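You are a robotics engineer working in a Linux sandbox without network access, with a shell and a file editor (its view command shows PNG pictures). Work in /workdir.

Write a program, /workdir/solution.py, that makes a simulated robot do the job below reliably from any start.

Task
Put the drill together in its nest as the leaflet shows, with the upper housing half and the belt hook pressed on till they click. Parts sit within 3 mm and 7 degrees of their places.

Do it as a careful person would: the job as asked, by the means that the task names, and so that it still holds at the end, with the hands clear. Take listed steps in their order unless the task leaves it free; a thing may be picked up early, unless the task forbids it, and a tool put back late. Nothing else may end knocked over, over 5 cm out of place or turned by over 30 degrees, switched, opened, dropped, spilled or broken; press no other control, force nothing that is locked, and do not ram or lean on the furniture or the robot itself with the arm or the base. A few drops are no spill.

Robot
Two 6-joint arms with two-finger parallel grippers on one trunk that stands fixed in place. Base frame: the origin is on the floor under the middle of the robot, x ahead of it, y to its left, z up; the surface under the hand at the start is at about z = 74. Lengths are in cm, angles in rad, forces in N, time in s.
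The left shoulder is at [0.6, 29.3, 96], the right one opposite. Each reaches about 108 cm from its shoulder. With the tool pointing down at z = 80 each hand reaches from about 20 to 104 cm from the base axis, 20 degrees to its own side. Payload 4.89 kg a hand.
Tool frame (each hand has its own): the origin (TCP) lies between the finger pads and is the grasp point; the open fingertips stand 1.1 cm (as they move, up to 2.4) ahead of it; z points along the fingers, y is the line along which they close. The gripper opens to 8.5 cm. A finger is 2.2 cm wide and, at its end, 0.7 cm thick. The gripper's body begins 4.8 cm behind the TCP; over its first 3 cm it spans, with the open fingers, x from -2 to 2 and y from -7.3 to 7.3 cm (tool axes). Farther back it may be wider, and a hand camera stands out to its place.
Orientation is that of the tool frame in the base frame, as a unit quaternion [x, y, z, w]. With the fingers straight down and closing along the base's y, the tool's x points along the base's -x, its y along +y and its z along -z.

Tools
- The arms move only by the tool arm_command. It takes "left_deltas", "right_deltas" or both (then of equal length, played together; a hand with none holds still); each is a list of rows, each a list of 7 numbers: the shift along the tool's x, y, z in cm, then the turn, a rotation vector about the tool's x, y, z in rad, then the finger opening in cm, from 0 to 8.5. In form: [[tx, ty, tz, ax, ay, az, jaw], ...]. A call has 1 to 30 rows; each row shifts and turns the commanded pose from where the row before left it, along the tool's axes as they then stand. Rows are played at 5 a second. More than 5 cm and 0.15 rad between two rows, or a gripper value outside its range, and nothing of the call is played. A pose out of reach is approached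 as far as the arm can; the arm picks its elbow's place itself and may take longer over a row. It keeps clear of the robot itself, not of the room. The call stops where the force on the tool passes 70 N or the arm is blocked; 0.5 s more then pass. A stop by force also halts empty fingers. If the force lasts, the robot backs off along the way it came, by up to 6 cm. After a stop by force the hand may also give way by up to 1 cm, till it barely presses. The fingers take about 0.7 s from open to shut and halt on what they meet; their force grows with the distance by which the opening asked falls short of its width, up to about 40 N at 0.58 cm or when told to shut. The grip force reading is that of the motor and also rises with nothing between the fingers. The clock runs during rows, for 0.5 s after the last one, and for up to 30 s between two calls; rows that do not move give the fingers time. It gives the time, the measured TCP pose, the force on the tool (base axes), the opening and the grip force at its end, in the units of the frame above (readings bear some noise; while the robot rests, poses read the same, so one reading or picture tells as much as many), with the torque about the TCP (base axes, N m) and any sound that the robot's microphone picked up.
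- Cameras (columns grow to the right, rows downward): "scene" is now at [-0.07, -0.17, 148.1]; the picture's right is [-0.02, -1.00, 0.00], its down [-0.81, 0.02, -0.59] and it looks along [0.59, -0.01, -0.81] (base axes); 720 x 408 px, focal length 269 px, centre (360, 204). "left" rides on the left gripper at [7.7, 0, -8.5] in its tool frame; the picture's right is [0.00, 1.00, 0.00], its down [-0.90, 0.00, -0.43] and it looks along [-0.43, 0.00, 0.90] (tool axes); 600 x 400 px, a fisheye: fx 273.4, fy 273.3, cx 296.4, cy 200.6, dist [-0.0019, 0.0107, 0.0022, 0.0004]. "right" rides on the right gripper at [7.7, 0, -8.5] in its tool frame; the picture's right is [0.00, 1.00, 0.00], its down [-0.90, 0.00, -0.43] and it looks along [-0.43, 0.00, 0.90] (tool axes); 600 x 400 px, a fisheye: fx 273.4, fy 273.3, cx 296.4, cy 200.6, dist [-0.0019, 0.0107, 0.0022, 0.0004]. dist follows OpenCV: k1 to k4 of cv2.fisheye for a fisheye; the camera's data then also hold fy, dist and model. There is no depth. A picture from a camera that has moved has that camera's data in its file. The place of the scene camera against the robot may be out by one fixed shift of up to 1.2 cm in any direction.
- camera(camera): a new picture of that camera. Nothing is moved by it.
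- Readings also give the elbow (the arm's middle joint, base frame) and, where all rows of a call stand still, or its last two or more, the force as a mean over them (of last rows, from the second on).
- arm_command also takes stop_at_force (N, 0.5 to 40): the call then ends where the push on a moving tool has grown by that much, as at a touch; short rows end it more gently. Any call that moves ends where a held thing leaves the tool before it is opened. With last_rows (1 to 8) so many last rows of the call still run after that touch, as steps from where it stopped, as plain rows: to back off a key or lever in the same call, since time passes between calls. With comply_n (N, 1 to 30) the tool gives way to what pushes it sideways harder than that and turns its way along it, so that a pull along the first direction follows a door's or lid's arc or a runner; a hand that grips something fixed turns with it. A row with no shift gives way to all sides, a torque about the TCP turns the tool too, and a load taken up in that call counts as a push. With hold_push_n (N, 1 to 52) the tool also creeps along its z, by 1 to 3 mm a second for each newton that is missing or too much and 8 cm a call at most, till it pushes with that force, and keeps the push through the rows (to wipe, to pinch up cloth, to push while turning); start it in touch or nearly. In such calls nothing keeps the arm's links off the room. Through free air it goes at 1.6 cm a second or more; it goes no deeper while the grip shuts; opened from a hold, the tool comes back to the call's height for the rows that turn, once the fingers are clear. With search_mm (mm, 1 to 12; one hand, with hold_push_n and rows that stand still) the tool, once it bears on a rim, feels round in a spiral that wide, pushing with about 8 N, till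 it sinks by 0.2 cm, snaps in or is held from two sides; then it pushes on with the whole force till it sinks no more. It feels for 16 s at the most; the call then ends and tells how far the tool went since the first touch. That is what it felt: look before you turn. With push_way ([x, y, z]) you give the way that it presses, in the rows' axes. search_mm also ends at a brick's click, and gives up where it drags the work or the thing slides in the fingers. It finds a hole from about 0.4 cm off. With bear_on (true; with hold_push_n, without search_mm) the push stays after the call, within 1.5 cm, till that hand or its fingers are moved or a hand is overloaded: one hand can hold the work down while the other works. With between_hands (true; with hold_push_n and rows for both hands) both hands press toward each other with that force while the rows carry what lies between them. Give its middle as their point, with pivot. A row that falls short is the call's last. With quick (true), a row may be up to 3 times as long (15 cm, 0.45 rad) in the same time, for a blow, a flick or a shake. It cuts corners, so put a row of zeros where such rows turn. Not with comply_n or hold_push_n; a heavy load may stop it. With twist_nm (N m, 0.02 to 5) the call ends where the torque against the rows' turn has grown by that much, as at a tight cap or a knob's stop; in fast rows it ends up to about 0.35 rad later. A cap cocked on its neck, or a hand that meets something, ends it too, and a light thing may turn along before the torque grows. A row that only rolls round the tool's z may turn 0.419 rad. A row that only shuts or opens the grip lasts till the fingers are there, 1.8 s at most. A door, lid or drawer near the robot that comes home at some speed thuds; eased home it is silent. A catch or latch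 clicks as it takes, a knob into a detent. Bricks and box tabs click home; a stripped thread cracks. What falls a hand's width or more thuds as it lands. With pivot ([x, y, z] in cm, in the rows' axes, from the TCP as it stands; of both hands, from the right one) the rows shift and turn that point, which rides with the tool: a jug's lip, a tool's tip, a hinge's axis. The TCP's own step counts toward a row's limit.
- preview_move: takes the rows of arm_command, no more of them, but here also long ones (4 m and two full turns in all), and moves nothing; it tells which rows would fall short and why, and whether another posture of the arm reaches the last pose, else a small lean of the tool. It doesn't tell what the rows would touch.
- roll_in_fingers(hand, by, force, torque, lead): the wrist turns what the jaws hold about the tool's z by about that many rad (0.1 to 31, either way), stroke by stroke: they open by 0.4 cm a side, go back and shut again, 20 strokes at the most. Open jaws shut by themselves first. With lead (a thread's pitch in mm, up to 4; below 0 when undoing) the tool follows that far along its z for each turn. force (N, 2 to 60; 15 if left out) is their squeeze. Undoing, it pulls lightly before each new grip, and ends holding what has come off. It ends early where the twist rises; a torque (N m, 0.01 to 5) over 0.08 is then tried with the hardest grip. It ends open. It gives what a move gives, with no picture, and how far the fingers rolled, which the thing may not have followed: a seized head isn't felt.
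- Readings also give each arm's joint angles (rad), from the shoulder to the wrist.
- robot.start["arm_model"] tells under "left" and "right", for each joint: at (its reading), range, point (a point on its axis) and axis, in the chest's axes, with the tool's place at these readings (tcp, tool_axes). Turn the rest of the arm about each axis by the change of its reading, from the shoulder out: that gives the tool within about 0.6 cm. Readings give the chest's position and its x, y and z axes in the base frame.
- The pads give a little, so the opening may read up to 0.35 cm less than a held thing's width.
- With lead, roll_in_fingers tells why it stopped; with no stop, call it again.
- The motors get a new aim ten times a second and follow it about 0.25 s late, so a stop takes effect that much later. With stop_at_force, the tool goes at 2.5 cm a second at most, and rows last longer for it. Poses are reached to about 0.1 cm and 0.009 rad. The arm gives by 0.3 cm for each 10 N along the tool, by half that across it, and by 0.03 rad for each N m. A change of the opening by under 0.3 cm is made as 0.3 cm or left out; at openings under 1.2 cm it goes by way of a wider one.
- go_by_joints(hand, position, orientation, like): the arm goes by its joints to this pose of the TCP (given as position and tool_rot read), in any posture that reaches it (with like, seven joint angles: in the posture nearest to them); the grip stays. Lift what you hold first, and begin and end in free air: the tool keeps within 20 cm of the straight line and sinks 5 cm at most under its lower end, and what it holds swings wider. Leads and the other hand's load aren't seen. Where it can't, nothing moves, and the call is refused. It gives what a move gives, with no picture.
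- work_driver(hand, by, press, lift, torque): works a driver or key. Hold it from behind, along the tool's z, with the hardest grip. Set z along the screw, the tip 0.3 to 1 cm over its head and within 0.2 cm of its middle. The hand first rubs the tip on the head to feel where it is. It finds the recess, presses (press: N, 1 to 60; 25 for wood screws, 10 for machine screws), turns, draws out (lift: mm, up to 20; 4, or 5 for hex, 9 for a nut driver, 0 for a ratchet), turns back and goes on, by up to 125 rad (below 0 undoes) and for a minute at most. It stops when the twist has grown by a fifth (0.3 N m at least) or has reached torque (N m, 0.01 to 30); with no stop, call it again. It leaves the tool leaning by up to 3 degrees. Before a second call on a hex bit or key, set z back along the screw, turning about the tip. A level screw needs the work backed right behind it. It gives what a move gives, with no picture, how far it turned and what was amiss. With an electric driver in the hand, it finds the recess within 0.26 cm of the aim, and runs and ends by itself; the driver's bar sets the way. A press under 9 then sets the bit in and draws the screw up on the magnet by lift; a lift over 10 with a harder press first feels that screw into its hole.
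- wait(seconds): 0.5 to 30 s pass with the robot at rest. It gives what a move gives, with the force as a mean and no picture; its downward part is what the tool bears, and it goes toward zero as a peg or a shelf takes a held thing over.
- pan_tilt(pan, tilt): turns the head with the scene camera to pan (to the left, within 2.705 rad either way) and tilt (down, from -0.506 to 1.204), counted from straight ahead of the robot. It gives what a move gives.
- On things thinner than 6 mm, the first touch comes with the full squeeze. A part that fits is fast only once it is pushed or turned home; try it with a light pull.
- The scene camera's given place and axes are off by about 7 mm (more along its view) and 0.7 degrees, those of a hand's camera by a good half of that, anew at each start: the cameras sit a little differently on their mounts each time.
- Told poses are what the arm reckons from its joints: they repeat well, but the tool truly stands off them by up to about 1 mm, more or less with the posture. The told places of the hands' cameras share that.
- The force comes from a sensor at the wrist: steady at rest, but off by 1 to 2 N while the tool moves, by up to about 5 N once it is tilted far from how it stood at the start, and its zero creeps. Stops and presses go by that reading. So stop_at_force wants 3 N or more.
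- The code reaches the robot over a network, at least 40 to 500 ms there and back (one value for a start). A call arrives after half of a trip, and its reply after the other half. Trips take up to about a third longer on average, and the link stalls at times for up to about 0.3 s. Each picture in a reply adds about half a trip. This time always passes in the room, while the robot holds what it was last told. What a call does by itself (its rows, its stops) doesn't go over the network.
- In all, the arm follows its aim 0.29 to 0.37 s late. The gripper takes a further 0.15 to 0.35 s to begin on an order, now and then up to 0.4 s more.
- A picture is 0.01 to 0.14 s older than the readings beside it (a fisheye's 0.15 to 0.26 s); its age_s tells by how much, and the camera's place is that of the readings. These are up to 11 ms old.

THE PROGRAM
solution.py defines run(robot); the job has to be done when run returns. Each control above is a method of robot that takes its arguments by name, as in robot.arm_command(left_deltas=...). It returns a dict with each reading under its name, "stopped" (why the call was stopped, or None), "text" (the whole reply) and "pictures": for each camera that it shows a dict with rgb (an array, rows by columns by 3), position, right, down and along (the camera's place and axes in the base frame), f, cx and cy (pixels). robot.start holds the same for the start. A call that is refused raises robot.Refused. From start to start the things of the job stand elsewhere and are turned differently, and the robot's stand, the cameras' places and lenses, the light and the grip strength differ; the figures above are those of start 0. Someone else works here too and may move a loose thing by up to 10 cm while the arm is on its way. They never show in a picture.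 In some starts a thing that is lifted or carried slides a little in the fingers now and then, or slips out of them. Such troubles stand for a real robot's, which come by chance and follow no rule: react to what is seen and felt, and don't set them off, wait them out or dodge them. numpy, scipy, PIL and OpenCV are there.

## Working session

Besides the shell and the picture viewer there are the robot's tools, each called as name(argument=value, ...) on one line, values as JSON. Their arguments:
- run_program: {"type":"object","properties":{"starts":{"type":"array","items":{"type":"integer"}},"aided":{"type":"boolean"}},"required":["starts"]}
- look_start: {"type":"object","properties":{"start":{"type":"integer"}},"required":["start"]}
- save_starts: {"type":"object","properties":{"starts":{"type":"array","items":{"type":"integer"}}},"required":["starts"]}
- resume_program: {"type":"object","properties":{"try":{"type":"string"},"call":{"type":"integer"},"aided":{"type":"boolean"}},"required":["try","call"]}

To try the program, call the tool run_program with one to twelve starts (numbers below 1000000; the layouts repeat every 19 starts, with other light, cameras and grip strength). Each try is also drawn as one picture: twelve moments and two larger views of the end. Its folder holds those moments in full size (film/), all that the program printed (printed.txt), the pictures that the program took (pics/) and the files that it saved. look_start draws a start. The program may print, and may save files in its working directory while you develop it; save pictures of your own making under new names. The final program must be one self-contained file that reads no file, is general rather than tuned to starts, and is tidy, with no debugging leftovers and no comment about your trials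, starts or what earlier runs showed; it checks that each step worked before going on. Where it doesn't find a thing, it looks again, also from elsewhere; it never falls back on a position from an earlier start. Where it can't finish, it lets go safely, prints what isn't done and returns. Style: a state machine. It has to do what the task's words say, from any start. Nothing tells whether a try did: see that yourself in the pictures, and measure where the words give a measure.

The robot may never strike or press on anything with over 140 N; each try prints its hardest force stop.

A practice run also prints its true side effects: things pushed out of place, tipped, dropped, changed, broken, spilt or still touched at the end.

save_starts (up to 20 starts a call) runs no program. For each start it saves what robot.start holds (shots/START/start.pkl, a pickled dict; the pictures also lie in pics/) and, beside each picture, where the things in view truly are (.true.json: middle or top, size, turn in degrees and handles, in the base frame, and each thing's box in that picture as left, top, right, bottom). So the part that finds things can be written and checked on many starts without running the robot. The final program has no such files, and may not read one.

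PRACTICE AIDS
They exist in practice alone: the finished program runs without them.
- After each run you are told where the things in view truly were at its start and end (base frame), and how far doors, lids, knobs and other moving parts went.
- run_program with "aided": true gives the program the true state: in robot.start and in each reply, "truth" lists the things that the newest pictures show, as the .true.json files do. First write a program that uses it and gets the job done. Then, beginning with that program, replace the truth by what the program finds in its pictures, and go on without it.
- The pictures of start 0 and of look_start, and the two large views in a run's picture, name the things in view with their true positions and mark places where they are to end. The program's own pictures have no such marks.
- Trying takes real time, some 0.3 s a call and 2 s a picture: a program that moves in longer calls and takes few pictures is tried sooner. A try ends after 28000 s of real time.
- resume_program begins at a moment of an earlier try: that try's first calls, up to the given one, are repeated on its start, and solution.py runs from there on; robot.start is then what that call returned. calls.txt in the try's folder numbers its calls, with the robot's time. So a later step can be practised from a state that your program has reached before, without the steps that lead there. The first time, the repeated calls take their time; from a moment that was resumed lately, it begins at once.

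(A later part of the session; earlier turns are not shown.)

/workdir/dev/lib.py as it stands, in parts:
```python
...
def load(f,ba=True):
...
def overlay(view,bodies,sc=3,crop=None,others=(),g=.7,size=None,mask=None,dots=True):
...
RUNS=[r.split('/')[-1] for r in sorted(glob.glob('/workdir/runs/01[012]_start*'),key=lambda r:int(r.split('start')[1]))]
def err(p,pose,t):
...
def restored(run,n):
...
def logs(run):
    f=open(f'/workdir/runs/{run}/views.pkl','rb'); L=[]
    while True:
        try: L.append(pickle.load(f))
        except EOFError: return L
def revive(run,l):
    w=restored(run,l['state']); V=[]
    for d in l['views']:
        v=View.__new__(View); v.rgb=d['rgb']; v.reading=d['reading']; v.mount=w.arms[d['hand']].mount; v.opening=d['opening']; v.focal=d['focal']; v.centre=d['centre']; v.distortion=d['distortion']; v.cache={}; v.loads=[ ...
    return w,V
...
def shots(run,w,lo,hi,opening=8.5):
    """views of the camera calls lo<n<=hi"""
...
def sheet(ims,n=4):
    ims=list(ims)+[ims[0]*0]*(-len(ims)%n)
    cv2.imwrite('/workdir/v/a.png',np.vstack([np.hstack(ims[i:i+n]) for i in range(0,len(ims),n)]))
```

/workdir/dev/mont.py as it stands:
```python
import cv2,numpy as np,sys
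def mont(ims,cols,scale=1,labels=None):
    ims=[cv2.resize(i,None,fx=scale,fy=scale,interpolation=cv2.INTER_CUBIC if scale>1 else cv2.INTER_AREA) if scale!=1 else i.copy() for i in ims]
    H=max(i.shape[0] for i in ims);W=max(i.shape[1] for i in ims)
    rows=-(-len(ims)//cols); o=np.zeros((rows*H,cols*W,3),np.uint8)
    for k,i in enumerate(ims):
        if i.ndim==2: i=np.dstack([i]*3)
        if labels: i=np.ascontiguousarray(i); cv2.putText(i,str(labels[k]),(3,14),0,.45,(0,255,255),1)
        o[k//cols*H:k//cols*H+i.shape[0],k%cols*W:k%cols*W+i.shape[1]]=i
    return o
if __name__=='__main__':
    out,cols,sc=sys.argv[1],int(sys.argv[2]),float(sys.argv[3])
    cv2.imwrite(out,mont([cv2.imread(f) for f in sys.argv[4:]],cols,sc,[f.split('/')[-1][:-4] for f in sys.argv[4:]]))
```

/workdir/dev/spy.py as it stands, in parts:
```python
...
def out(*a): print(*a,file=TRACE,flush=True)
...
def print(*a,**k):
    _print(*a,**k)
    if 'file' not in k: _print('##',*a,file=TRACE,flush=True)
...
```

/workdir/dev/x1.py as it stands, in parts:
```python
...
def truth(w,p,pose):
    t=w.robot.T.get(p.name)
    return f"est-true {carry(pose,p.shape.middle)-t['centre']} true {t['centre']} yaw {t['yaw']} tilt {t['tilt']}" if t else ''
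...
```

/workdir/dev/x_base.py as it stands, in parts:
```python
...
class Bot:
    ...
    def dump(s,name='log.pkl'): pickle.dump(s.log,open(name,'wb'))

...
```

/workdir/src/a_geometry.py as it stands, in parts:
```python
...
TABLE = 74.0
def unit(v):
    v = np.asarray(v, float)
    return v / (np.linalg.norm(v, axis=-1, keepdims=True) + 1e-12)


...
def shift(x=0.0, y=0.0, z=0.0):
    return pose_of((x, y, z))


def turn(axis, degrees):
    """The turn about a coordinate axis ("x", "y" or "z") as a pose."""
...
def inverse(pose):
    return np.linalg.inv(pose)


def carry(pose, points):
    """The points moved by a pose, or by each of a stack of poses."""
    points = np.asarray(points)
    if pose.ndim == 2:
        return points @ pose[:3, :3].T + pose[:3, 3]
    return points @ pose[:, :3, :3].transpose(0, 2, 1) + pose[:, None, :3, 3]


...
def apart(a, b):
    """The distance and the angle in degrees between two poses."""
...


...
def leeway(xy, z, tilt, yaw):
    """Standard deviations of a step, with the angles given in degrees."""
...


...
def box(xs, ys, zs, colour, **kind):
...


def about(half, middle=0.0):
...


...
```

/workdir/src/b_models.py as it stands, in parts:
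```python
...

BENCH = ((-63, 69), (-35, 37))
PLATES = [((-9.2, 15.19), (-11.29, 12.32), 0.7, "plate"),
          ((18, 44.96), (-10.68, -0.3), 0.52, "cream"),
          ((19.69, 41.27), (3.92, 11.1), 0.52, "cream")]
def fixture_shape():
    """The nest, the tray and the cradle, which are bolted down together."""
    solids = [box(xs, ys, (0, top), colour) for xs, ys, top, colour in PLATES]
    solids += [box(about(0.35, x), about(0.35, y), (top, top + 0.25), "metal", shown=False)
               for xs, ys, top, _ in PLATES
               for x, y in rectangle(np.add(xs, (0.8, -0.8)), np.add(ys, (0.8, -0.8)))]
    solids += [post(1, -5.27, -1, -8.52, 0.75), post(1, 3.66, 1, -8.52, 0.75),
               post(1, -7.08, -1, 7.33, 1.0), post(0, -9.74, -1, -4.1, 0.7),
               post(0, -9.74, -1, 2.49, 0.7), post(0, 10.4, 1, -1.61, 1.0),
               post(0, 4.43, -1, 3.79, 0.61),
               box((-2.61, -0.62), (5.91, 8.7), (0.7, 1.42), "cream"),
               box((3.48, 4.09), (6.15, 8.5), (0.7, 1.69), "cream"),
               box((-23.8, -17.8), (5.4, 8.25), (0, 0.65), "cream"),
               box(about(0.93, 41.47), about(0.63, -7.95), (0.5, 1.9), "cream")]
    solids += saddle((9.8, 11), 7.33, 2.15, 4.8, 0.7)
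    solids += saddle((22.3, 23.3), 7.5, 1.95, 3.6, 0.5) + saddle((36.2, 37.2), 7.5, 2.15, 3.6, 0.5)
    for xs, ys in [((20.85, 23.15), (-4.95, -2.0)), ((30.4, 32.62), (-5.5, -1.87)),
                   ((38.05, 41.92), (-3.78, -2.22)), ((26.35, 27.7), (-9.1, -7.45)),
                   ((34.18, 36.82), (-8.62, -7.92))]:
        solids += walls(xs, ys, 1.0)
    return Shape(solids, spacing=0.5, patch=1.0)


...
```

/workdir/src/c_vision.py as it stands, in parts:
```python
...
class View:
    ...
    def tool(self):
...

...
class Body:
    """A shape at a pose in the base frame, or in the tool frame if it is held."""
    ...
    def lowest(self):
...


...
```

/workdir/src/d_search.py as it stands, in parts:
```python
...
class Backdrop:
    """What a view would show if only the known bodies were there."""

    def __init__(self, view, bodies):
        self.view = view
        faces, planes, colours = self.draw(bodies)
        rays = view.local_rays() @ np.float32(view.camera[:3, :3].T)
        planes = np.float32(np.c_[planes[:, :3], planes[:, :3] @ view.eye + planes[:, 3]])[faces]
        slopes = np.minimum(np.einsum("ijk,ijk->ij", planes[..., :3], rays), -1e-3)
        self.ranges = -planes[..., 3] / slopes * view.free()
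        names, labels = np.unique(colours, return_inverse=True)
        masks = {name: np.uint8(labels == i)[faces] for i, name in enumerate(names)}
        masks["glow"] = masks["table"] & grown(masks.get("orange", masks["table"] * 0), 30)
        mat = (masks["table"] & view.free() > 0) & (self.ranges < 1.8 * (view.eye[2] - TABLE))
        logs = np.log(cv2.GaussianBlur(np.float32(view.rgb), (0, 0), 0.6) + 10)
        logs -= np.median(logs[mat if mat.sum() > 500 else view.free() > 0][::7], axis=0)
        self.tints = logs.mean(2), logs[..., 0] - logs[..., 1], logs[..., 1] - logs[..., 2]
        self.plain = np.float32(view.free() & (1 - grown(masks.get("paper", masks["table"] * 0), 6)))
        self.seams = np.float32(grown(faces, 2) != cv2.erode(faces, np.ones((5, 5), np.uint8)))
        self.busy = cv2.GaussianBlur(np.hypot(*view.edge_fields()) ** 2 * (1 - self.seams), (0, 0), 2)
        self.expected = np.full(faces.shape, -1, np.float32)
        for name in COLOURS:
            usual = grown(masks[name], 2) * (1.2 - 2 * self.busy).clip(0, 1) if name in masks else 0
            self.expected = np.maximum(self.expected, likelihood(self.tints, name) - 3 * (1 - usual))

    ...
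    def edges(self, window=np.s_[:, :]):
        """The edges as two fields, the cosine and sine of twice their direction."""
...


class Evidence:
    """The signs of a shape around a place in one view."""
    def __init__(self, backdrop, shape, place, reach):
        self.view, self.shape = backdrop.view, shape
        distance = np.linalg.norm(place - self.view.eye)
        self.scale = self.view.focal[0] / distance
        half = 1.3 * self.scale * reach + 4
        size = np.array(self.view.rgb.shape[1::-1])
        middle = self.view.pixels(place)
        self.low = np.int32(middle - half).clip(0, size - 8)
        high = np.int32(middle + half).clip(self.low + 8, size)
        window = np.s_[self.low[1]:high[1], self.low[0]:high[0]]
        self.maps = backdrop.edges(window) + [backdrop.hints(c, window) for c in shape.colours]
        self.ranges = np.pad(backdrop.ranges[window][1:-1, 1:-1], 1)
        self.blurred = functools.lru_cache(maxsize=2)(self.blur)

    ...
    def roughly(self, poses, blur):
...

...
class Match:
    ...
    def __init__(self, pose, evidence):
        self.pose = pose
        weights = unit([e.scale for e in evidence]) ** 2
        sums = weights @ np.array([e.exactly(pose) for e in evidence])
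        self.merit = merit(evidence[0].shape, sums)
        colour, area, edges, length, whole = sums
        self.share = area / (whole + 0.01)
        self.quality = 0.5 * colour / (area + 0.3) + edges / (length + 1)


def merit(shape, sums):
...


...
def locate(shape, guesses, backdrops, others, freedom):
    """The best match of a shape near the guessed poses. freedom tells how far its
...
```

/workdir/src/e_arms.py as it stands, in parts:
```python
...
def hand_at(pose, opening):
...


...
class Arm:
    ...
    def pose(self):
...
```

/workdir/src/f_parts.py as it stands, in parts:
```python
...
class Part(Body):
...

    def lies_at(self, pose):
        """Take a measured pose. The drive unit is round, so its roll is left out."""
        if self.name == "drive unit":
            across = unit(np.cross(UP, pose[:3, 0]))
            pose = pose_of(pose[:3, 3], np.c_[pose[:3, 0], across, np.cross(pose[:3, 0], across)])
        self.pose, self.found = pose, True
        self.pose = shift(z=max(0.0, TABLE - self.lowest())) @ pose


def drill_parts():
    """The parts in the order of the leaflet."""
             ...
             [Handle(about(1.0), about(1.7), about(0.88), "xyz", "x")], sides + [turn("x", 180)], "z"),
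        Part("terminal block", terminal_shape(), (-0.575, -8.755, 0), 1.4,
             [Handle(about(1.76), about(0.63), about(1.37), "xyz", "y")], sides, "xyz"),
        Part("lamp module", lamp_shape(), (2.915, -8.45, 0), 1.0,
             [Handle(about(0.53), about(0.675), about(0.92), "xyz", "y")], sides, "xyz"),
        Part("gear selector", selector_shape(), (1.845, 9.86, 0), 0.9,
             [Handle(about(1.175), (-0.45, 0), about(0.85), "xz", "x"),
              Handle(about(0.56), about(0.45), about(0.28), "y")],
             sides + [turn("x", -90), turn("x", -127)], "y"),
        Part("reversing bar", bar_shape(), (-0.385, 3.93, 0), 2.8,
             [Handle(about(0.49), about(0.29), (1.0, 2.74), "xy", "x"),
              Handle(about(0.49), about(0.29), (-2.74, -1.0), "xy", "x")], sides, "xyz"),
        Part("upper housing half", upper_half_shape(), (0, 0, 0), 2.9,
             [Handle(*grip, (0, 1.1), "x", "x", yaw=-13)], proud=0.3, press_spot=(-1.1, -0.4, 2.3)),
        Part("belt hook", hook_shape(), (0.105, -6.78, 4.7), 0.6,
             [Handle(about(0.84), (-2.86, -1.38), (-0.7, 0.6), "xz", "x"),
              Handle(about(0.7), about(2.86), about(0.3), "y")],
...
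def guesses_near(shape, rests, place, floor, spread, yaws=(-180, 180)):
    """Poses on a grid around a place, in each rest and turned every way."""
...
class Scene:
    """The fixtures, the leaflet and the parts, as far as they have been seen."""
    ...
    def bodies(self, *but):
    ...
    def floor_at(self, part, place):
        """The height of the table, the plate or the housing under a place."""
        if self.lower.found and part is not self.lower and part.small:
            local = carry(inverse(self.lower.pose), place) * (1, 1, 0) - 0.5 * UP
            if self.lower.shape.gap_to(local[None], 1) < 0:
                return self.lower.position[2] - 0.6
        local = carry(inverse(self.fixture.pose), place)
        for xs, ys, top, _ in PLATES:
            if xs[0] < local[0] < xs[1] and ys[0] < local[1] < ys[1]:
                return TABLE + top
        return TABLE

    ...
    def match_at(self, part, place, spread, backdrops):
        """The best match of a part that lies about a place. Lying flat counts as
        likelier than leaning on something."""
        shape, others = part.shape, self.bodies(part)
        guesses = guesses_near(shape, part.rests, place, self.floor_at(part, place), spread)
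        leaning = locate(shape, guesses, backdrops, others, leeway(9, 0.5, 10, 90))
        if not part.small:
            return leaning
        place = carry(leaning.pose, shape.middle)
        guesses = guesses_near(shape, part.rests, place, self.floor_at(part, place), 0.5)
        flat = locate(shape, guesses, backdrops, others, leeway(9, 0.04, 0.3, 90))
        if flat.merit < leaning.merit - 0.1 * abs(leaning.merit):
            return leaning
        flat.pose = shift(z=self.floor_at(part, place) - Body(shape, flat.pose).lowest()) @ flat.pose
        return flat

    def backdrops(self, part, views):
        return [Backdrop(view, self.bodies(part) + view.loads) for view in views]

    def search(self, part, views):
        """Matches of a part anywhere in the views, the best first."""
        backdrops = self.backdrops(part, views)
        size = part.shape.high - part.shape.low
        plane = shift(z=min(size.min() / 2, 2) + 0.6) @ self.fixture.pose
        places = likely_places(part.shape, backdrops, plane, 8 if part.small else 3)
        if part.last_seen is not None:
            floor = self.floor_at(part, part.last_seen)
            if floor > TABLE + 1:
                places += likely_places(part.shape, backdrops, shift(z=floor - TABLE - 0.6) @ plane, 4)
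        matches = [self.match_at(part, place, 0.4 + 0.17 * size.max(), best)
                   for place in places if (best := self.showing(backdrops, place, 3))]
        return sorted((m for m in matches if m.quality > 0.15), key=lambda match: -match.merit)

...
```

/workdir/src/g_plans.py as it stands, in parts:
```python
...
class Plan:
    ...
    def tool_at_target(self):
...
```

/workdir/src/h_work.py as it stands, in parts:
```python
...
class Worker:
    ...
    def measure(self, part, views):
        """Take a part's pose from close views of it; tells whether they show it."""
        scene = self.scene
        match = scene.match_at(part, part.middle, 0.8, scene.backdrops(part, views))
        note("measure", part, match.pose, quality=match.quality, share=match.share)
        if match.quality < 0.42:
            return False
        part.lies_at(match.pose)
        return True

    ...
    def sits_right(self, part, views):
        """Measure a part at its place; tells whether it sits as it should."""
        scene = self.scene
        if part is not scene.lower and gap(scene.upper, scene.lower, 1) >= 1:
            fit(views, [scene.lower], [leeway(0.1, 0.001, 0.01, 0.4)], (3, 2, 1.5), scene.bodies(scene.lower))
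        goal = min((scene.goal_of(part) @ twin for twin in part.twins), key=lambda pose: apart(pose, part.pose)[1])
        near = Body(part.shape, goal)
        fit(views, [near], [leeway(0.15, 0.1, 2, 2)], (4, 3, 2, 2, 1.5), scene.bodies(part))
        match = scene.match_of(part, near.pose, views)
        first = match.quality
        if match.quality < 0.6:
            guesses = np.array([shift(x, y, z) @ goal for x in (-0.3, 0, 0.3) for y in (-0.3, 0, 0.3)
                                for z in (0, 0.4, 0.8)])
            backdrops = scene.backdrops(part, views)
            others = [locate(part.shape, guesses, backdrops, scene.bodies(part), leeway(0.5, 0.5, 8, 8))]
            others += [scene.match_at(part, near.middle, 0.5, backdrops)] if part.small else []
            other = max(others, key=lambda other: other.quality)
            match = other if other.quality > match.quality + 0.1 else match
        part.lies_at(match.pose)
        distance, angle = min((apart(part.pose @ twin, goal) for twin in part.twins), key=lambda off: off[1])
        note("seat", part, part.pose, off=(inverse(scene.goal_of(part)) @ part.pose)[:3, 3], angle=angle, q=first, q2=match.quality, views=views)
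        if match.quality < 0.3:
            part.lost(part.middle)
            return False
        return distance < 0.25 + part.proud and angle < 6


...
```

View /workdir/v/a.png

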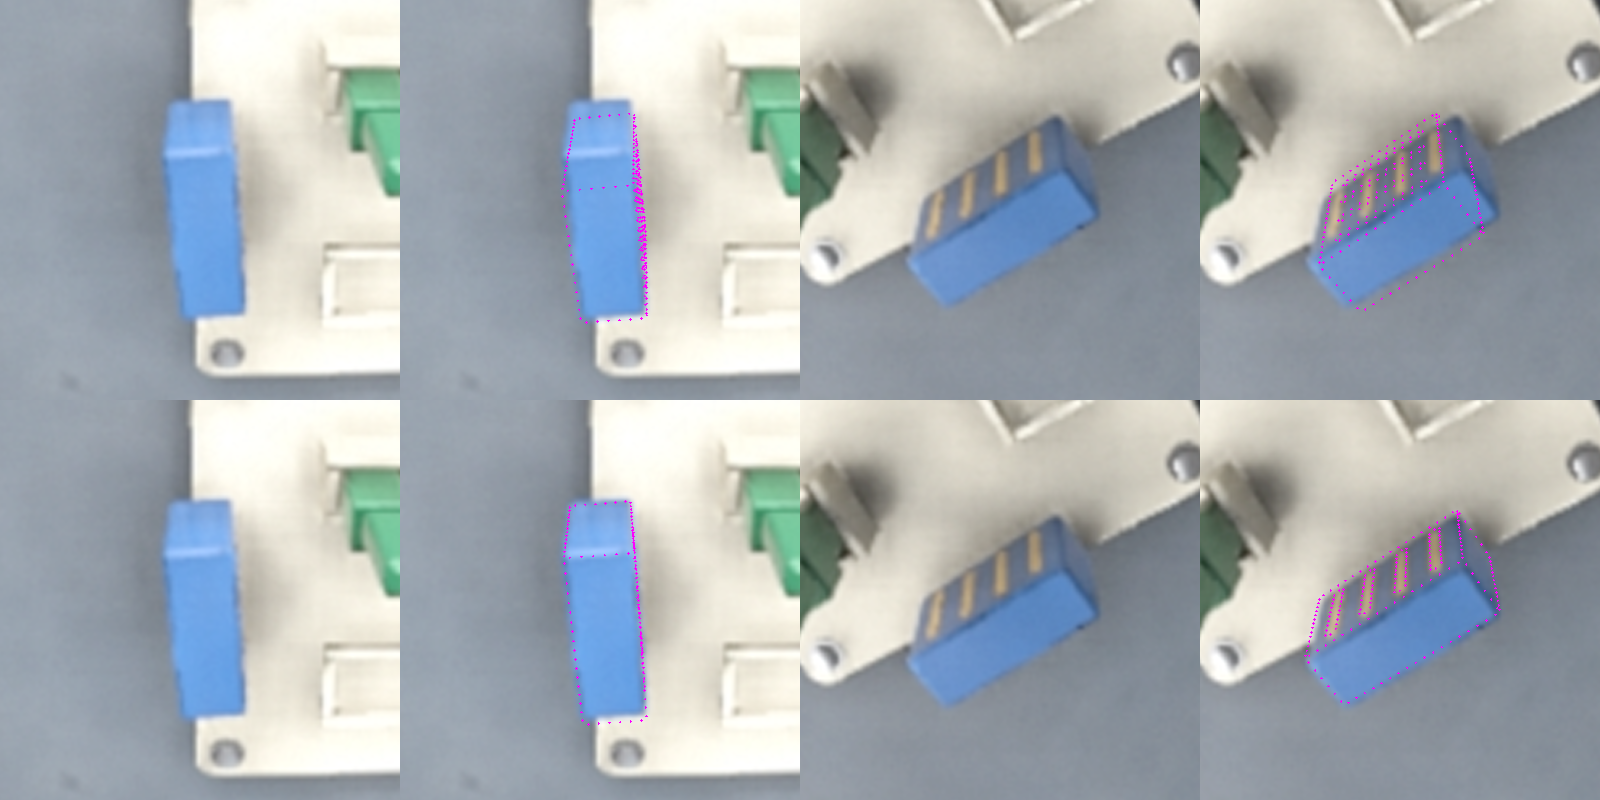

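```bash
cd /workdir; export OMP_NUM_THREADS=1 OPENBLAS_NUM_THREADS=1; cat dev/tclose.py; cp v/close0.pkl v/close0_old.pkl; cp v/close1.pkl v/close1_old.pkl; cat v/c0.txt | cut -c1-250 | head -30; sed -n 130,324p src/a_geometry.py
```

```text
from lib import *
import time
S=Scene(); O={**pickle.load(open('v/find0.pkl','rb')),**pickle.load(open('v/find1.pkl','rb'))}; out={}
for r in RUNS[int(sys.argv[1])::2]:
    t0=time.time(); V=load(r); T=V[-1].truth; S.fixture.found=S.leaflet.found=True
    t=T['leaflet']; S.leaflet.pose=shift(*t['centre'][:2],74)@turn('z',t['yaw'])
    for p in S.parts: p.pose=O[r,p.name][0]; p.found=True
    s=r.split('start')[1]+': '
    for p in S.parts:
        vs=[v for v in V if v.tag==p.name]
        if not vs: continue
        S.fixture.pose=vs[0].F; o=S.bodies(p); B=[Backdrop(v,o) for v in vs]; c=carry(p.pose,p.shape.middle); t=vs[-1].truth[p.name]
        if np.linalg.norm(c-t['centre'])>1: c=np.array(t['centre'])
        m=locate(p.shape,guesses_near(p.shape,p.rests,c,S.floor_at(c),.4),B,o,leeway(9,.5,10,90)); p.pose=m.pose
        d,ti,ya=err(p,m.pose,t); d=d-(vs[0].F[:3,3]-np.r_[np.add(T['reversing bar']['centre'][:2],(8.,41.48)),74])
        R=turn('z',-t['yaw'])[:3,:3]
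        out[r,p.name]=(m.pose,m.merit,m.colour,m.edges,m.quality,*(R@d),ti,ya,t['tilt'])
        if np.linalg.norm(d)>.22 or abs(ti)>3 or abs(ya)>2.5: s+=f"{p.name} d={d.round(1)} t={ti:.0f}({t['tilt']}) y={ya:.0f} q={m.quality:.2f}; "
    print(s,round(time.time()-t0),flush=True)
pickle.dump(out,open(f'v/close{sys.argv[1]}.pkl','wb'))
0: [module r~w1.4+0.8,0/0,0.1] half l>w4.1+1.6,0/0,0.5 unit l>w4.9+1.6,5/0,0.9 trig r>w2.6+1.6,1/0,0.5 cont r>w2.0+1.6,6/0,0.3 bloc r>w1.3+1.6,1/0,0.9 modu r>w1.4+1.6,0/0,-0.1 sele r>w2.4+1.6,1/0,-1.9 bar r>w1.0+1.6,2/0,-0.3 half l>w4.1+1.6,0/0,0.3 h
2: [unit r~w4.9+1.6,3/3,0.9] half l>w4.1+1.6,0/0,0.5 unit l>w4.9+1.6,3/0,0.9 trig l>w2.6+1.6,1/0,0.5 cont r>w2.0+1.6,8/0,0.3 bloc l~w3.5+0.8,28/60,0.6 r>w1.3+1.6,0/0,0.9 modu r~w1.4+1.6,29/60,-0.6 r>w1.4+1.6,0/0,-0.1 sele r>w2.4+1.6,14/15,-1.8 bar r>
def rectangle(xs, ys):
    return [(xs[0], ys[0]), (xs[1], ys[0]), (xs[1], ys[1]), (xs[0], ys[1])]


def box(xs, ys, zs, colour, **kind):
    return prism(rectangle(xs, ys), *zs, colour, **kind)


def about(half, middle=0.0):
    return middle - half, middle + half


def circle(radius, middle=(0, 0), count=16):
    angles = (np.arange(count) + 0.5) * 2 * np.pi / count
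    return np.c_[np.cos(angles), np.sin(angles)] * radius + middle


def cone(xs, radii, colour, middle=(0, 0), **kind):
    """A round piece along the x axis."""
    rings = [np.insert(circle(r, middle, 24), 0, x, 1) for x, r in zip(xs, radii)]
    return Solid(*rings, colour, smooth=True, **kind)


def line(points, z=None, closed=False, facing=UP):
    """Edges along a line that is seen from one side."""
    points = np.array(points, float)
    if z is not None:
        points = np.insert(points, 2, z, 1)
    facing = np.array(facing, float)
    ends = np.roll(points, -1, 0)
    pairs = list(zip(points, ends))[:None if closed else -1]
    return [(a, b, facing, facing, False) for a, b in pairs]


def strip(points, width, z):
    """The two edges of a wall's top, from its middle line."""
    points = np.array(points, float)
    normals = unit(np.diff(points, axis=0))[:, ::-1] * [1, -1]
    before, after = np.vstack([normals[:1], normals]), np.vstack([normals, normals[-1:]])
    mitres = (before + after) / (1 + (before * after).sum(1, keepdims=True))
    return line(points + mitres * width / 2, z) + line(points - mitres * width / 2, z)


def frame(xs, ys, width, z):
    """The edges of the top of a rectangular wall, from its inside."""
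    outer = rectangle(np.add(xs, (-width, width)), np.add(ys, (-width, width)))
    return line(rectangle(xs, ys), z, True) + line(outer, z, True)


def loft(axis, stations, power, colours, seams=(), base=0.0, **kind):
    """A shell over the plane z = base, through arches given as (place along the axis,
    from, to, height). Only the arches named in seams show as edges."""
    angles = np.linspace(0, np.pi, 11)
    across = np.sign(np.cos(angles)) * abs(np.cos(angles)) ** (2 / power)
    rise = abs(np.sin(angles)) ** (2 / power)
    arches = [np.insert(np.c_[(a + b + (b - a) * across) / 2, base + height * rise], axis, place, 1)
              for place, a, b, height in stations]
    return [Solid(arches[i], arches[i + 1], colour, smooth=True,
                  rings=(i in seams, i + 1 in seams and i + 2 == len(arches)), **kind)
            for i, colour in enumerate(colours)]


class Shape:
    """Solids and further lines, sampled into edge points and surface points."""

    def __init__(self, solids, lines=(), spacing=0.2, patch=None):
        self.solids, self.spacing = solids, spacing
        most = max(len(s.offsets) for s in solids)
        self.planes = np.zeros((len(solids), most, 4))
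        self.planes[:, :, 3] = -1e3
        for planes, solid in zip(self.planes, solids):
            planes[:len(solid.offsets)] = np.c_[solid.normals, -solid.offsets]
        self.corners = np.vstack([s.corners for s in solids])
        self.low, self.high = self.corners.min(0), self.corners.max(0)
        self.middle = (self.low + self.high) / 2
        self.radius = np.linalg.norm(self.corners, axis=1).max()
        self.colours = sorted({s.colour for s in solids})
        self._sample_edges(lines, spacing)
        self._sample_surface(patch or 1.5 * spacing)
        self.probes = np.vstack([self.corners, self.points, self.skin])
        self._trace_faces()

    def depths(self, points):
        """How far each point is outside each solid (below 0: inside)."""
        flat = self.planes.reshape(-1, 4)
        heights = points @ flat[:, :3].T + flat[:, 3]
        return heights.reshape(len(points), *self.planes.shape[:2]).max(2)

    def gap_to(self, points, most):
        """How near the nearest of the points is, up to `most`."""
        near = points[((points > self.low - most) & (points < self.high + most)).all(1)]
        return min(self.depths(near).min(), most) if len(near) else most

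    def _sample_edges(self, lines, spacing):
        edges = [(*e, i) for i, s in enumerate(self.solids) if s.shown for e in s.edges]
        edges += [(*e, -1) for e in lines]
        starts, ends, first, second, smooth, owner = map(np.array, zip(*edges))
        self.segments = np.stack([starts, ends], 1)
        lengths = np.linalg.norm(ends - starts, axis=1)
        counts = np.round(lengths / spacing).astype(int).clip(1)
        index = np.repeat(np.arange(len(edges)), counts)
        share = np.concatenate([(np.arange(n) + 0.5) / n for n in counts])
        points = starts[index] + share[:, None] * (ends - starts)[index]
        bare = self.depths(points + 0.02 * unit(first + second)[index]).min(1) > 0
        keep = (bare | (owner[index] < 0)) & (lengths[index] > 0.12)
        self.index, self.share, self.points = index[keep], share[keep], points[keep]
        self.tangents = unit(ends - starts)[self.index]
        self.first, self.second = first[self.index], second[self.index]
        self.smooth, self.owner = smooth[self.index], owner[self.index]

    def _sample_surface(self, patch):
        rows = []
        for solid in self.solids:
            for face, normal in zip(solid.faces, solid.normals):
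                sides = np.roll(face, -1, 0) - face
                along = unit(sides[np.linalg.norm(sides, axis=1).argmax()])
                axes = np.array([along, np.cross(normal, along)])
                flat = (face - face[0]) @ axes.T
                low, size = flat.min(0), np.ptp(flat, axis=0)
                counts = np.round(size / patch).astype(int).clip(1)
                cells = np.indices(counts).reshape(2, -1).T + 0.5
                points = face[0] + (low + cells * size / counts) @ axes
                within = (points @ solid.normals.T - solid.offsets).max(1) < 0.01
                rows += [(*p, *normal, size.prod() / counts.prod(),
                          self.colours.index(solid.colour)) for p in points[within]]
        rows = np.array(rows)
        rows = rows[self.depths(rows[:, :3] + 0.005 * rows[:, 3:6]).min(1) > 0]
        self.skin, self.skin_normals = rows[:, :3], rows[:, 3:6]
        self.skin_areas, self.skin_colours = rows[:, 6], rows[:, 7].astype(int)

    def _trace_faces(self):
        outlines, self.face_planes, self.face_colours = [], [], []
        for solid in self.solids:
            for face, normal, offset in zip(solid.faces, solid.normals, solid.offsets):
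                outlines.append(np.vstack([
                    np.linspace(a, b, int(np.linalg.norm(b - a) / 1.5) + 1, endpoint=False)
                    for a, b in zip(face, np.roll(face, -1, 0))]))
                self.face_planes.append(np.r_[normal, -offset])
                self.face_colours.append(solid.colour)
        self.face_points, self.face_planes = np.vstack(outlines), np.array(self.face_planes)
        self.face_starts = np.cumsum([0] + [len(o) for o in outlines])

    def hides(self, points, eye, margin=0.0):
        """Which points a solid hides from the eye, all in the shape's frame."""
        if not len(points):
            return np.zeros(0, bool)
        flat = self.planes.reshape(-1, 4).astype(np.float32)
        near = points.astype(np.float32) @ flat[:, :3].T + (flat[:, 3] + 0.015 - margin)
        far = np.float32(eye) @ flat[:, :3].T + (flat[:, 3] + 0.015 - margin)
        slope = near - far
        crossing = near / np.where(abs(slope) < 1e-6, 1e-6, slope)
        size = (len(points), *self.planes.shape[:2])
        enter = np.where(near > 0, np.where(far > 0, 2, crossing), 0).reshape(size).max(2)
        leave = np.where(far > 0, crossing, 1).reshape(size).min(2)
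        return (enter < leave).any(1)

    def edges_seen(self, eye):
        """The indices of the edge points that show from the eye."""
        sight = unit(eye - self.points)
        a, b = (sight * self.first).sum(1), (sight * self.second).sum(1)
        seen = np.flatnonzero(np.where(self.smooth, a * b < 0, np.maximum(a, b) > 0.03))
        solid = self.owner[seen] >= 0
        hidden = np.zeros(len(seen), bool)
        hidden[solid] = self.hides(self.points[seen[solid]], eye)
        hidden[~solid] = self.hides(self.points[seen[~solid]], eye, -0.12)
        return seen[~hidden]

    def skin_seen(self, eye):
        """The surface points that show from the eye: indices and apparent areas."""
        facing = (unit(eye - self.skin) * self.skin_normals).sum(1)
        seen = np.flatnonzero(facing > 0.1)
        seen = seen[~self.hides(self.skin[seen] + 0.01 * self.skin_normals[seen], eye)]
        return seen, facing[seen] * self.skin_areas[seen]


    def marks(self, eye, count=None):
        """Rows of point, weight and colour for what shows from the eye: the surface
        points, the edge points, and points a little further along those edges."""
        skin, areas = self.skin_seen(eye)
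        edges = self.edges_seen(eye)
        lengths = self.spacing * np.linalg.norm(
            np.cross(self.tangents[edges], unit(eye - self.points[edges])), axis=1)
        if count:
            (skin, areas), (edges, lengths) = (
                (index[np.searchsorted(np.cumsum(weights), (np.arange(count) + 0.5) / count * weights.sum())],
                 np.full(count, weights.sum() / count)) if len(index) else (np.zeros(count, int), np.zeros(count))
                for index, weights in ((skin, areas), (edges, lengths)))
        return [np.float32(rows) for rows in (
            np.c_[self.skin[skin], areas, self.skin_colours[skin]], np.c_[self.points[edges], lengths],
            self.points[edges] + 0.05 * self.tangents[edges])]

    @functools.lru_cache(maxsize=None)
    def marks_towards(self, direction):
        count = 48 if self.radius < 5 else 128
        return self.marks(self.middle + unit(direction) * (15 + 1.5 * self.radius), count)
```

```bash
cd /workdir; export OMP_NUM_THREADS=1 OPENBLAS_NUM_THREADS=1; python - <<'EOF'
def sub(p,a,b):
    s=open(p).read(); assert s.count(a)==1,(p,a,s.count(a)); open(p,'w').write(s.replace(a,b))
d='src/d_search.py'
sub(d,"self.ranges = np.pad(backdrop.ranges[window][1:-1, 1:-1], 1)","self.ranges = np.pad((backdrop.ranges * backdrop.plain)[window][1:-1, 1:-1], 1)")
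sub(d,'''    """What a view would show if only the known bodies were there."""

    def __init__(self, view, bodies):
''','''    """What a view would show if only the known bodies were there. A wary one leaves
    out the leaflet, whose pictures look like the parts."""

    def __init__(self, view, bodies, wary=True):
''')
sub(d,'''masks.get("paper", masks["table"] * 0), 6)''','''masks.get("paper", masks["table"] * 0) * wary, 6)''')
sub(d,"self.merit = merit(evidence[0].shape, sums)","self.merit = merit(evidence[0].shape, sums); self.sums = sums")
f='src/f_parts.py'
sub(f,"[Backdrop(view, self.bodies(part) + view.loads) for view in views]","[Backdrop(view, self.bodies(part) + view.loads, not self.over_housing(part)) for view in views]") if 0 else None
sub(f,'turn("x", -127)','turn("x", -130)')
EOF
cat > dev/t17.py <<'EOF'
from lib import *
import time
S=Scene(); O={**pickle.load(open('v/close0.pkl','rb')),**pickle.load(open('v/close1.pkl','rb'))}; out=[]
def case(tag,p,vs,t):
    o=S.bodies(p); B=S.backdrops(p,vs); c=np.array(t['centre'])+[.2,-.2,0]; R={}
    for df in (0,-.2):
        fl=S.floor_at(p,c)+df
        R['lean',df]=locate(p.shape,guesses_near(p.shape,p.rests,c,fl,.8),B,o,leeway(9,.5,10,90))
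        pl=carry(R['lean',df].pose,p.shape.middle)
        for z in (.04,.12): R[z,df]=locate(p.shape,guesses_near(p.shape,p.rests,pl,fl,.5),B,o,leeway(9,z,.3,90))
    out.append((tag,p.name,t,{k:(m.pose,m.merit,m.quality,m.sums,err(p,m.pose,t)) for k,m in R.items()}))
for r in RUNS[int(sys.argv[1])::2]:
    V=load(r); T=V[-1].truth; S.fixture.found=S.leaflet.found=True
    t=T['leaflet']; S.leaflet.pose=shift(*t['centre'][:2],74)@turn('z',t['yaw'])
    for p in S.parts: p.pose=O[r,p.name][0]; p.found=True
    for p in S.parts:
        vs=[v for v in V if v.tag==p.name]
        if vs and p.small: S.fixture.pose=vs[0].F; case(r,p,vs,vs[-1].truth[p.name])
if sys.argv[1]=='1':
    run='023_start36'; w=restored(run,136); V=shots(run,w,136,141); S=w.scene
    case(run,S.parts[4],V,dict(centre=[58.9,-36.7,76.0],yaw=-176,tilt=0))
pickle.dump(out,open(f'v/bench{sys.argv[1]}.pkl','wb'))
EOF
time (python dev/t17.py 0 & python dev/t17.py 1; wait)
```

```text
real	1m28.447s
user	2m43.145s
sys	0m0.865s
```

```bash
cd /workdir; export OMP_NUM_THREADS=1; cat > dev/t18.py <<'EOF'
from lib import *
D=pickle.load(open('v/bench0.pkl','rb'))+pickle.load(open('v/bench1.pkl','rb')); P={p.name:p for p in drill_parts()}
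def off(p,a,b): return min(apart(a@t,b)[1] for t in p.twins)
def rule(z,tol,ew,same):
    bad=[];E=[]
    for tag,n,t,R in D:
        for df in (0,-.2):
            L,F=R['lean',df],R[z,df]; p=P[n]
            M=lambda m:m[3][0]+ew*(.3+.04*p.shape.radius)*(m[3][2]-.15*m[3][3])
            k=tol if (not same or off(p,L[0],F[0])<25) else 0
            m=L if M(F)<M(L)-k*abs(M(L)) else F
            d,ti,ya=m[4]; E.append(abs(ti))
            if abs(ti)>4 or abs(ya)>4: bad.append(f"{tag.split('start')[1]}:{n.split()[-1][:4]}{'F' if m is F else 'L'}{ti:.0f}/{ya:.0f}(t{t['tilt']},{df})")
    print(z,tol,ew,same,round(np.mean(np.minimum(E,10)),2),len(bad),' '.join(bad))
for z in (.04,.12):
    for tol in (.1,.05):
        for ew in (1,2):
            for same in (0,1): rule(z,tol,ew,same)
q={}
for tag,n,t,R in D: q.setdefault(n,[]).append(R['lean',0][2])
for n in q: print(n,np.sort(q[n]).round(2)[:5])
EOF
python dev/t18.py | cut -c1-420
```

```text
0.04 0.1 1 0 0.66 5 6:barF1/4(t0,-0.2) 18:trigF-5/-0(t5,0) 18:trigF-5/-0(t5,-0.2) 36:blocF90/0(t0,0) 36:blocF90/0(t0,-0.2)
0.04 0.1 1 1 0.6 3 6:barF1/4(t0,-0.2) 18:trigF-5/-0(t5,0) 18:trigF-5/-0(t5,-0.2)
0.04 0.1 2 0 0.67 5 6:barF1/4(t0,-0.2) 18:trigF-5/-0(t5,0) 18:trigF-5/-0(t5,-0.2) 36:blocF90/0(t0,0) 36:blocF90/0(t0,-0.2)
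0.04 0.1 2 1 0.6 3 6:barF1/4(t0,-0.2) 18:trigF-5/-0(t5,0) 18:trigF-5/-0(t5,-0.2)
0.04 0.05 1 0 0.67 4 18:trigF-5/-0(t5,0) 18:trigF-5/-0(t5,-0.2) 5:seleL4/0(t0,0) 17:seleL5/1(t90,-0.2)
0.04 0.05 1 1 0.67 4 18:trigF-5/-0(t5,0) 18:trigF-5/-0(t5,-0.2) 5:seleL4/0(t0,0) 17:seleL5/1(t90,-0.2)
0.04 0.05 2 0 0.71 5 18:trigF-5/-0(t5,0) 18:trigF-5/-0(t5,-0.2) 5:seleL4/0(t0,0) 17:seleL15/1(t90,0) 17:seleL5/1(t90,-0.2)
0.04 0.05 2 1 0.71 5 18:trigF-5/-0(t5,0) 18:trigF-5/-0(t5,-0.2) 5:seleL4/0(t0,0) 17:seleL15/1(t90,0) 17:seleL5/1(t90,-0.2)
0.12 0.1 1 0 0.5 2 18:trigF-4/0(t5,0) 18:trigF-4/-0(t5,-0.2)
0.12 0.1 1 1 0.5 2 18:trigF-4/0(t5,0) 18:trigF-4/-0(t5,-0.2)
0.12 0.1 2 0 0.5 2 18:trigF-4/0(t5,0) 18:trigF-4/-0(t5,-0.2)
0.12 0.1 2 1 0.5 2 18:trigF-4/0(t5,0) 18:trigF-4/-0(t5,-0.2)
0.12 0.05 1 0 0.53 3 18:trigF-4/0(t5,0) 18:trigF-4/-0(t5,-0.2) 17:seleL5/1(t90,-0.2)
0.12 0.05 1 1 0.53 3 18:trigF-4/0(t5,0) 18:trigF-4/-0(t5,-0.2) 17:seleL5/1(t90,-0.2)
0.12 0.05 2 0 0.58 4 18:trigF-4/0(t5,0) 18:trigF-4/-0(t5,-0.2) 17:seleL15/1(t90,0) 17:seleL5/1(t90,-0.2)
0.12 0.05 2 1 0.58 4 18:trigF-4/0(t5,0) 18:trigF-4/-0(t5,-0.2) 17:seleL15/1(t90,0) 17:seleL5/1(t90,-0.2)
speed trigger [0.75 0.82 0.82 0.84 0.86]
motor controller [0.67 0.69 0.69 0.7  0.72]
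terminal block [0.84 0.84 0.9  0.91 0.91]
lamp module [0.58 0.64 0.69 0.79 0.8 ]
gear selector [0.83 0.84 0.86 0.87 0.89]
reversing bar [0.71 0.72 0.72 0.73 0.73]
belt hook [0.65 0.75 0.77 0.79 0.81]
```

```bash
cd /workdir; export OMP_NUM_THREADS=1; python - <<'EOF'
def sub(p,a,b):
    s=open(p).read(); assert s.count(a)==1,(p,a,s.count(a)); open(p,'w').write(s.replace(a,b))
sub('src/d_search.py',"; self.sums = sums","")
f='src/f_parts.py'
sub(f,'''        flat = locate(shape, guesses, backdrops, others, leeway(9, 0.04, 0.3, 90))
        if flat.merit < leaning.merit - 0.1 * abs(leaning.merit):
            return leaning
''','''        flat = locate(shape, guesses, backdrops, others, leeway(9, 0.12, 0.3, 90))
        alike = part.off_from(flat.pose, leaning.pose)[1] < 25
        if flat.merit < leaning.merit - 0.1 * abs(leaning.merit) * alike:
            return leaning
''')
sub(f,'''    def lies_at(self, pose):''','''    def off_from(self, pose, other):
        """The distance and the angle between two poses of this part."""
        return min((apart(pose @ twin, other) for twin in self.twins), key=lambda off: off[1])

    def lies_at(self, pose):''')
sub(f,"                return TABLE + top\n","                return TABLE + top + CHAMFER\n")
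sub(f,'''    def backdrops(self, part, views):
        return [Backdrop(view, self.bodies(part) + view.loads) for view in views]''','''    def backdrops(self, part, views, wary=False):
        return [Backdrop(view, self.bodies(part) + view.loads, wary) for view in views]''')
sub(f,'''        backdrops = self.backdrops(part, views)
        size''','''        backdrops = self.backdrops(part, views, wary=True)
        size''')
b='src/b_models.py'
sub(b,'''BENCH = ((-63, 69), (-35, 37))
''','''BENCH = ((-63, 69), (-35, 37))
CHAMFER = 0.09      # The plates rise by this much over their visible edges.
''')
sub(b,'''    solids += [box(about(0.35, x)''','''    solids += [box(np.add(xs, (0.3, -0.3)), np.add(ys, (0.3, -0.3)), (0, top + CHAMFER), colour, shown=False)
               for xs, ys, top, colour in PLATES]
    solids += [box(about(0.35, x)''')
h='src/h_work.py'
sub(h,"distance, angle = min((apart(part.pose @ twin, goal) for twin in part.twins), key=lambda off: off[1])","distance, angle = part.off_from(part.pose, goal)")
sub(h,"        if match.quality < 0.42:\n","        if match.quality < (0.5 if part.small else 0.42) or match.share < 0.35:\n")
sub(h,"match.pose, quality=match.quality, share=match.share)\n        if match.quality < (","match.pose, quality=match.quality, share=match.share, views=views)\n        if match.quality < (")
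EOF
cat > dev/t19.py <<'EOF'
from lib import *
for f in sorted(glob.glob('runs/0*/views.pkl'))[int(sys.argv[1])::2]:
  run=f.split('/')[1]
  for l in logs(run):
    if l['tag']=='in hand' and 'housing' not in l['name'] and 'drive' not in l['name']:
        w,V=revive(run,l); view=V[0]; plan=w.plan; part=plan.part
        expected=inverse(view.tool)@l['pose']; down=-view.tool[2,:3]*(1,0,1)
        ev=Evidence(Backdrop(view,[]),part.shape,carry(l['pose'],part.shape.middle),part.shape.radius+2)
        sl=np.arange(-.4,1.2,.05); G=np.array([shift(*s*down)@expected for s in sl])
        _,_,e,n,_=ev.roughly(view.tool@G,.05); m=e/(n+1); k=m.argmax()
        d=carry(l['pose'],part.shape.middle)-l['truth'][part.name]['centre']
        los=np.degrees(np.arccos(abs(unit(carry(l['pose'],part.shape.middle)-view.eye)[2])))
        if abs(sl[k])>.12 or abs(d[2])>.15: print(run,l['n'],part.name.split()[-1][:4],f'los {los:.0f} best {sl[k]:.2f} m {m[k]:.2f} m0 {m[8]:.2f} true {d[2]:.2f}')
EOF
python dev/t19.py 0 > v/p1.txt & python dev/t19.py 1 > v/p2.txt; wait; cat v/p1.txt v/p2.txt
```

```text
019_start19 431 modu los 2 best -0.40 m 0.61 m0 0.60 true -0.04
019_start19 498 modu los 10 best -0.10 m 0.49 m0 0.44 true 0.27
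019_start19 527 modu los 7 best -0.20 m 0.63 m0 0.59 true -0.97
022_start30 171 cont los 34 best -0.15 m 0.71 m0 0.53 true -0.04
022_start30 343 hook los 43 best 0.15 m 0.44 m0 0.40 true 0.19
023_start36 151 bloc los 63 best -0.10 m 0.43 m0 0.39 true 0.18
023_start36 157 bloc los 63 best -0.00 m 0.42 m0 0.42 true 0.21
023_start36 298 sele los 10 best 0.45 m 0.76 m0 0.54 true -0.03
017_start0 128 trig los 41 best -0.00 m 0.72 m0 0.72 true -0.21
017_start0 269 bloc los 38 best 0.25 m 0.58 m0 0.51 true 0.38
021_start30 33 cont los 36 best -0.15 m 0.58 m0 0.49 true -0.09
021_start30 56 sele los 36 best -0.00 m 0.52 m0 0.52 true -0.17
023_start21 169 bloc los 10 best 0.30 m 0.58 m0 0.49 true 0.13
```

```bash
cd /workdir; export OMP_NUM_THREADS=1; python - <<'EOF'
import sys; sys.path.insert(0,'dev')
from lib import *
run='023_start36'
for n in (276,302,325,348):
    w=restored(run,n); pl=w.plan; a=pl.arm; t=pl.tool_at_target()
    print(n,a.name,'lean',np.degrees(np.arccos(-t[2,2])).round(),'hand low',hand_at(t,pl.grip.width).lowest().round(2),'part up',(a.pose@a.load.pose)[2,:3],'pinch',pl.grip.pinch,'tool z in part',pl.grip.pose[:3,2], t[:3,3])
ims=[]
for l in logs(run):
    if l['tag']=='in hand' and 'gear' in l['name']:
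        w,V=revive(run,l); p=w.plan.part; b=Body(p.shape,l['pose']); print(l['truth'][p.name])
        ims+=[overlay(V[0],[],crop=(b.middle,3),size=400),overlay(V[0],[b],crop=(b.middle,3),size=400)]
sheet(ims)
EOF
```

```text
276 right lean 45.0 hand low 74.09 part up [ 0.002 -0.001 -1.   ] pinch [ 0.    -0.237 -0.233] tool z in part [0.    0.707 0.707] [46.154 -0.979 76.566]
302 right lean 45.0 hand low 74.6 part up [-0.004  0.002 -1.   ] pinch [ 0.    -0.237 -0.233] tool z in part [0.    0.707 0.707] [49.022 -0.979 77.082]
325 right lean 45.0 hand low 74.13 part up [-0.003 -0.    -1.   ] pinch [ 0.    -0.237 -0.233] tool z in part [0.    0.707 0.707] [46.049 -0.979 76.607]
348 right lean 45.0 hand low 74.22 part up [-0.    -0.002 -1.   ] pinch [ 0.    -0.237 -0.233] tool z in part [0.    0.707 0.707] [48.971 -0.979 76.705]
{'name': 'gear selector', 'centre': [47.6, -1.0, 78.8], 'size': [2.4, 0.9, 1.8], 'yaw': -90.0, 'tilt': 4, 'foot_top_z': [77.9, 79.8]}
{'name': 'gear selector', 'centre': [47.5, -1.0, 78.9], 'size': [2.4, 0.9, 1.8], 'yaw': -89.0, 'tilt': 177, 'foot_top_z': [77.9, 79.8]}
{'name': 'gear selector', 'centre': [47.5, -1.0, 78.8], 'size': [2.4, 0.9, 1.8], 'yaw': -90.0, 'tilt': 5, 'foot_top_z': [77.8, 79.7]}
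{'name': 'gear selector', 'centre': [47.6, -1.0, 79.0], 'size': [2.4, 0.9, 1.8], 'yaw': -91.0, 'tilt': 177, 'foot_top_z': [78.1, 79.9]}
```

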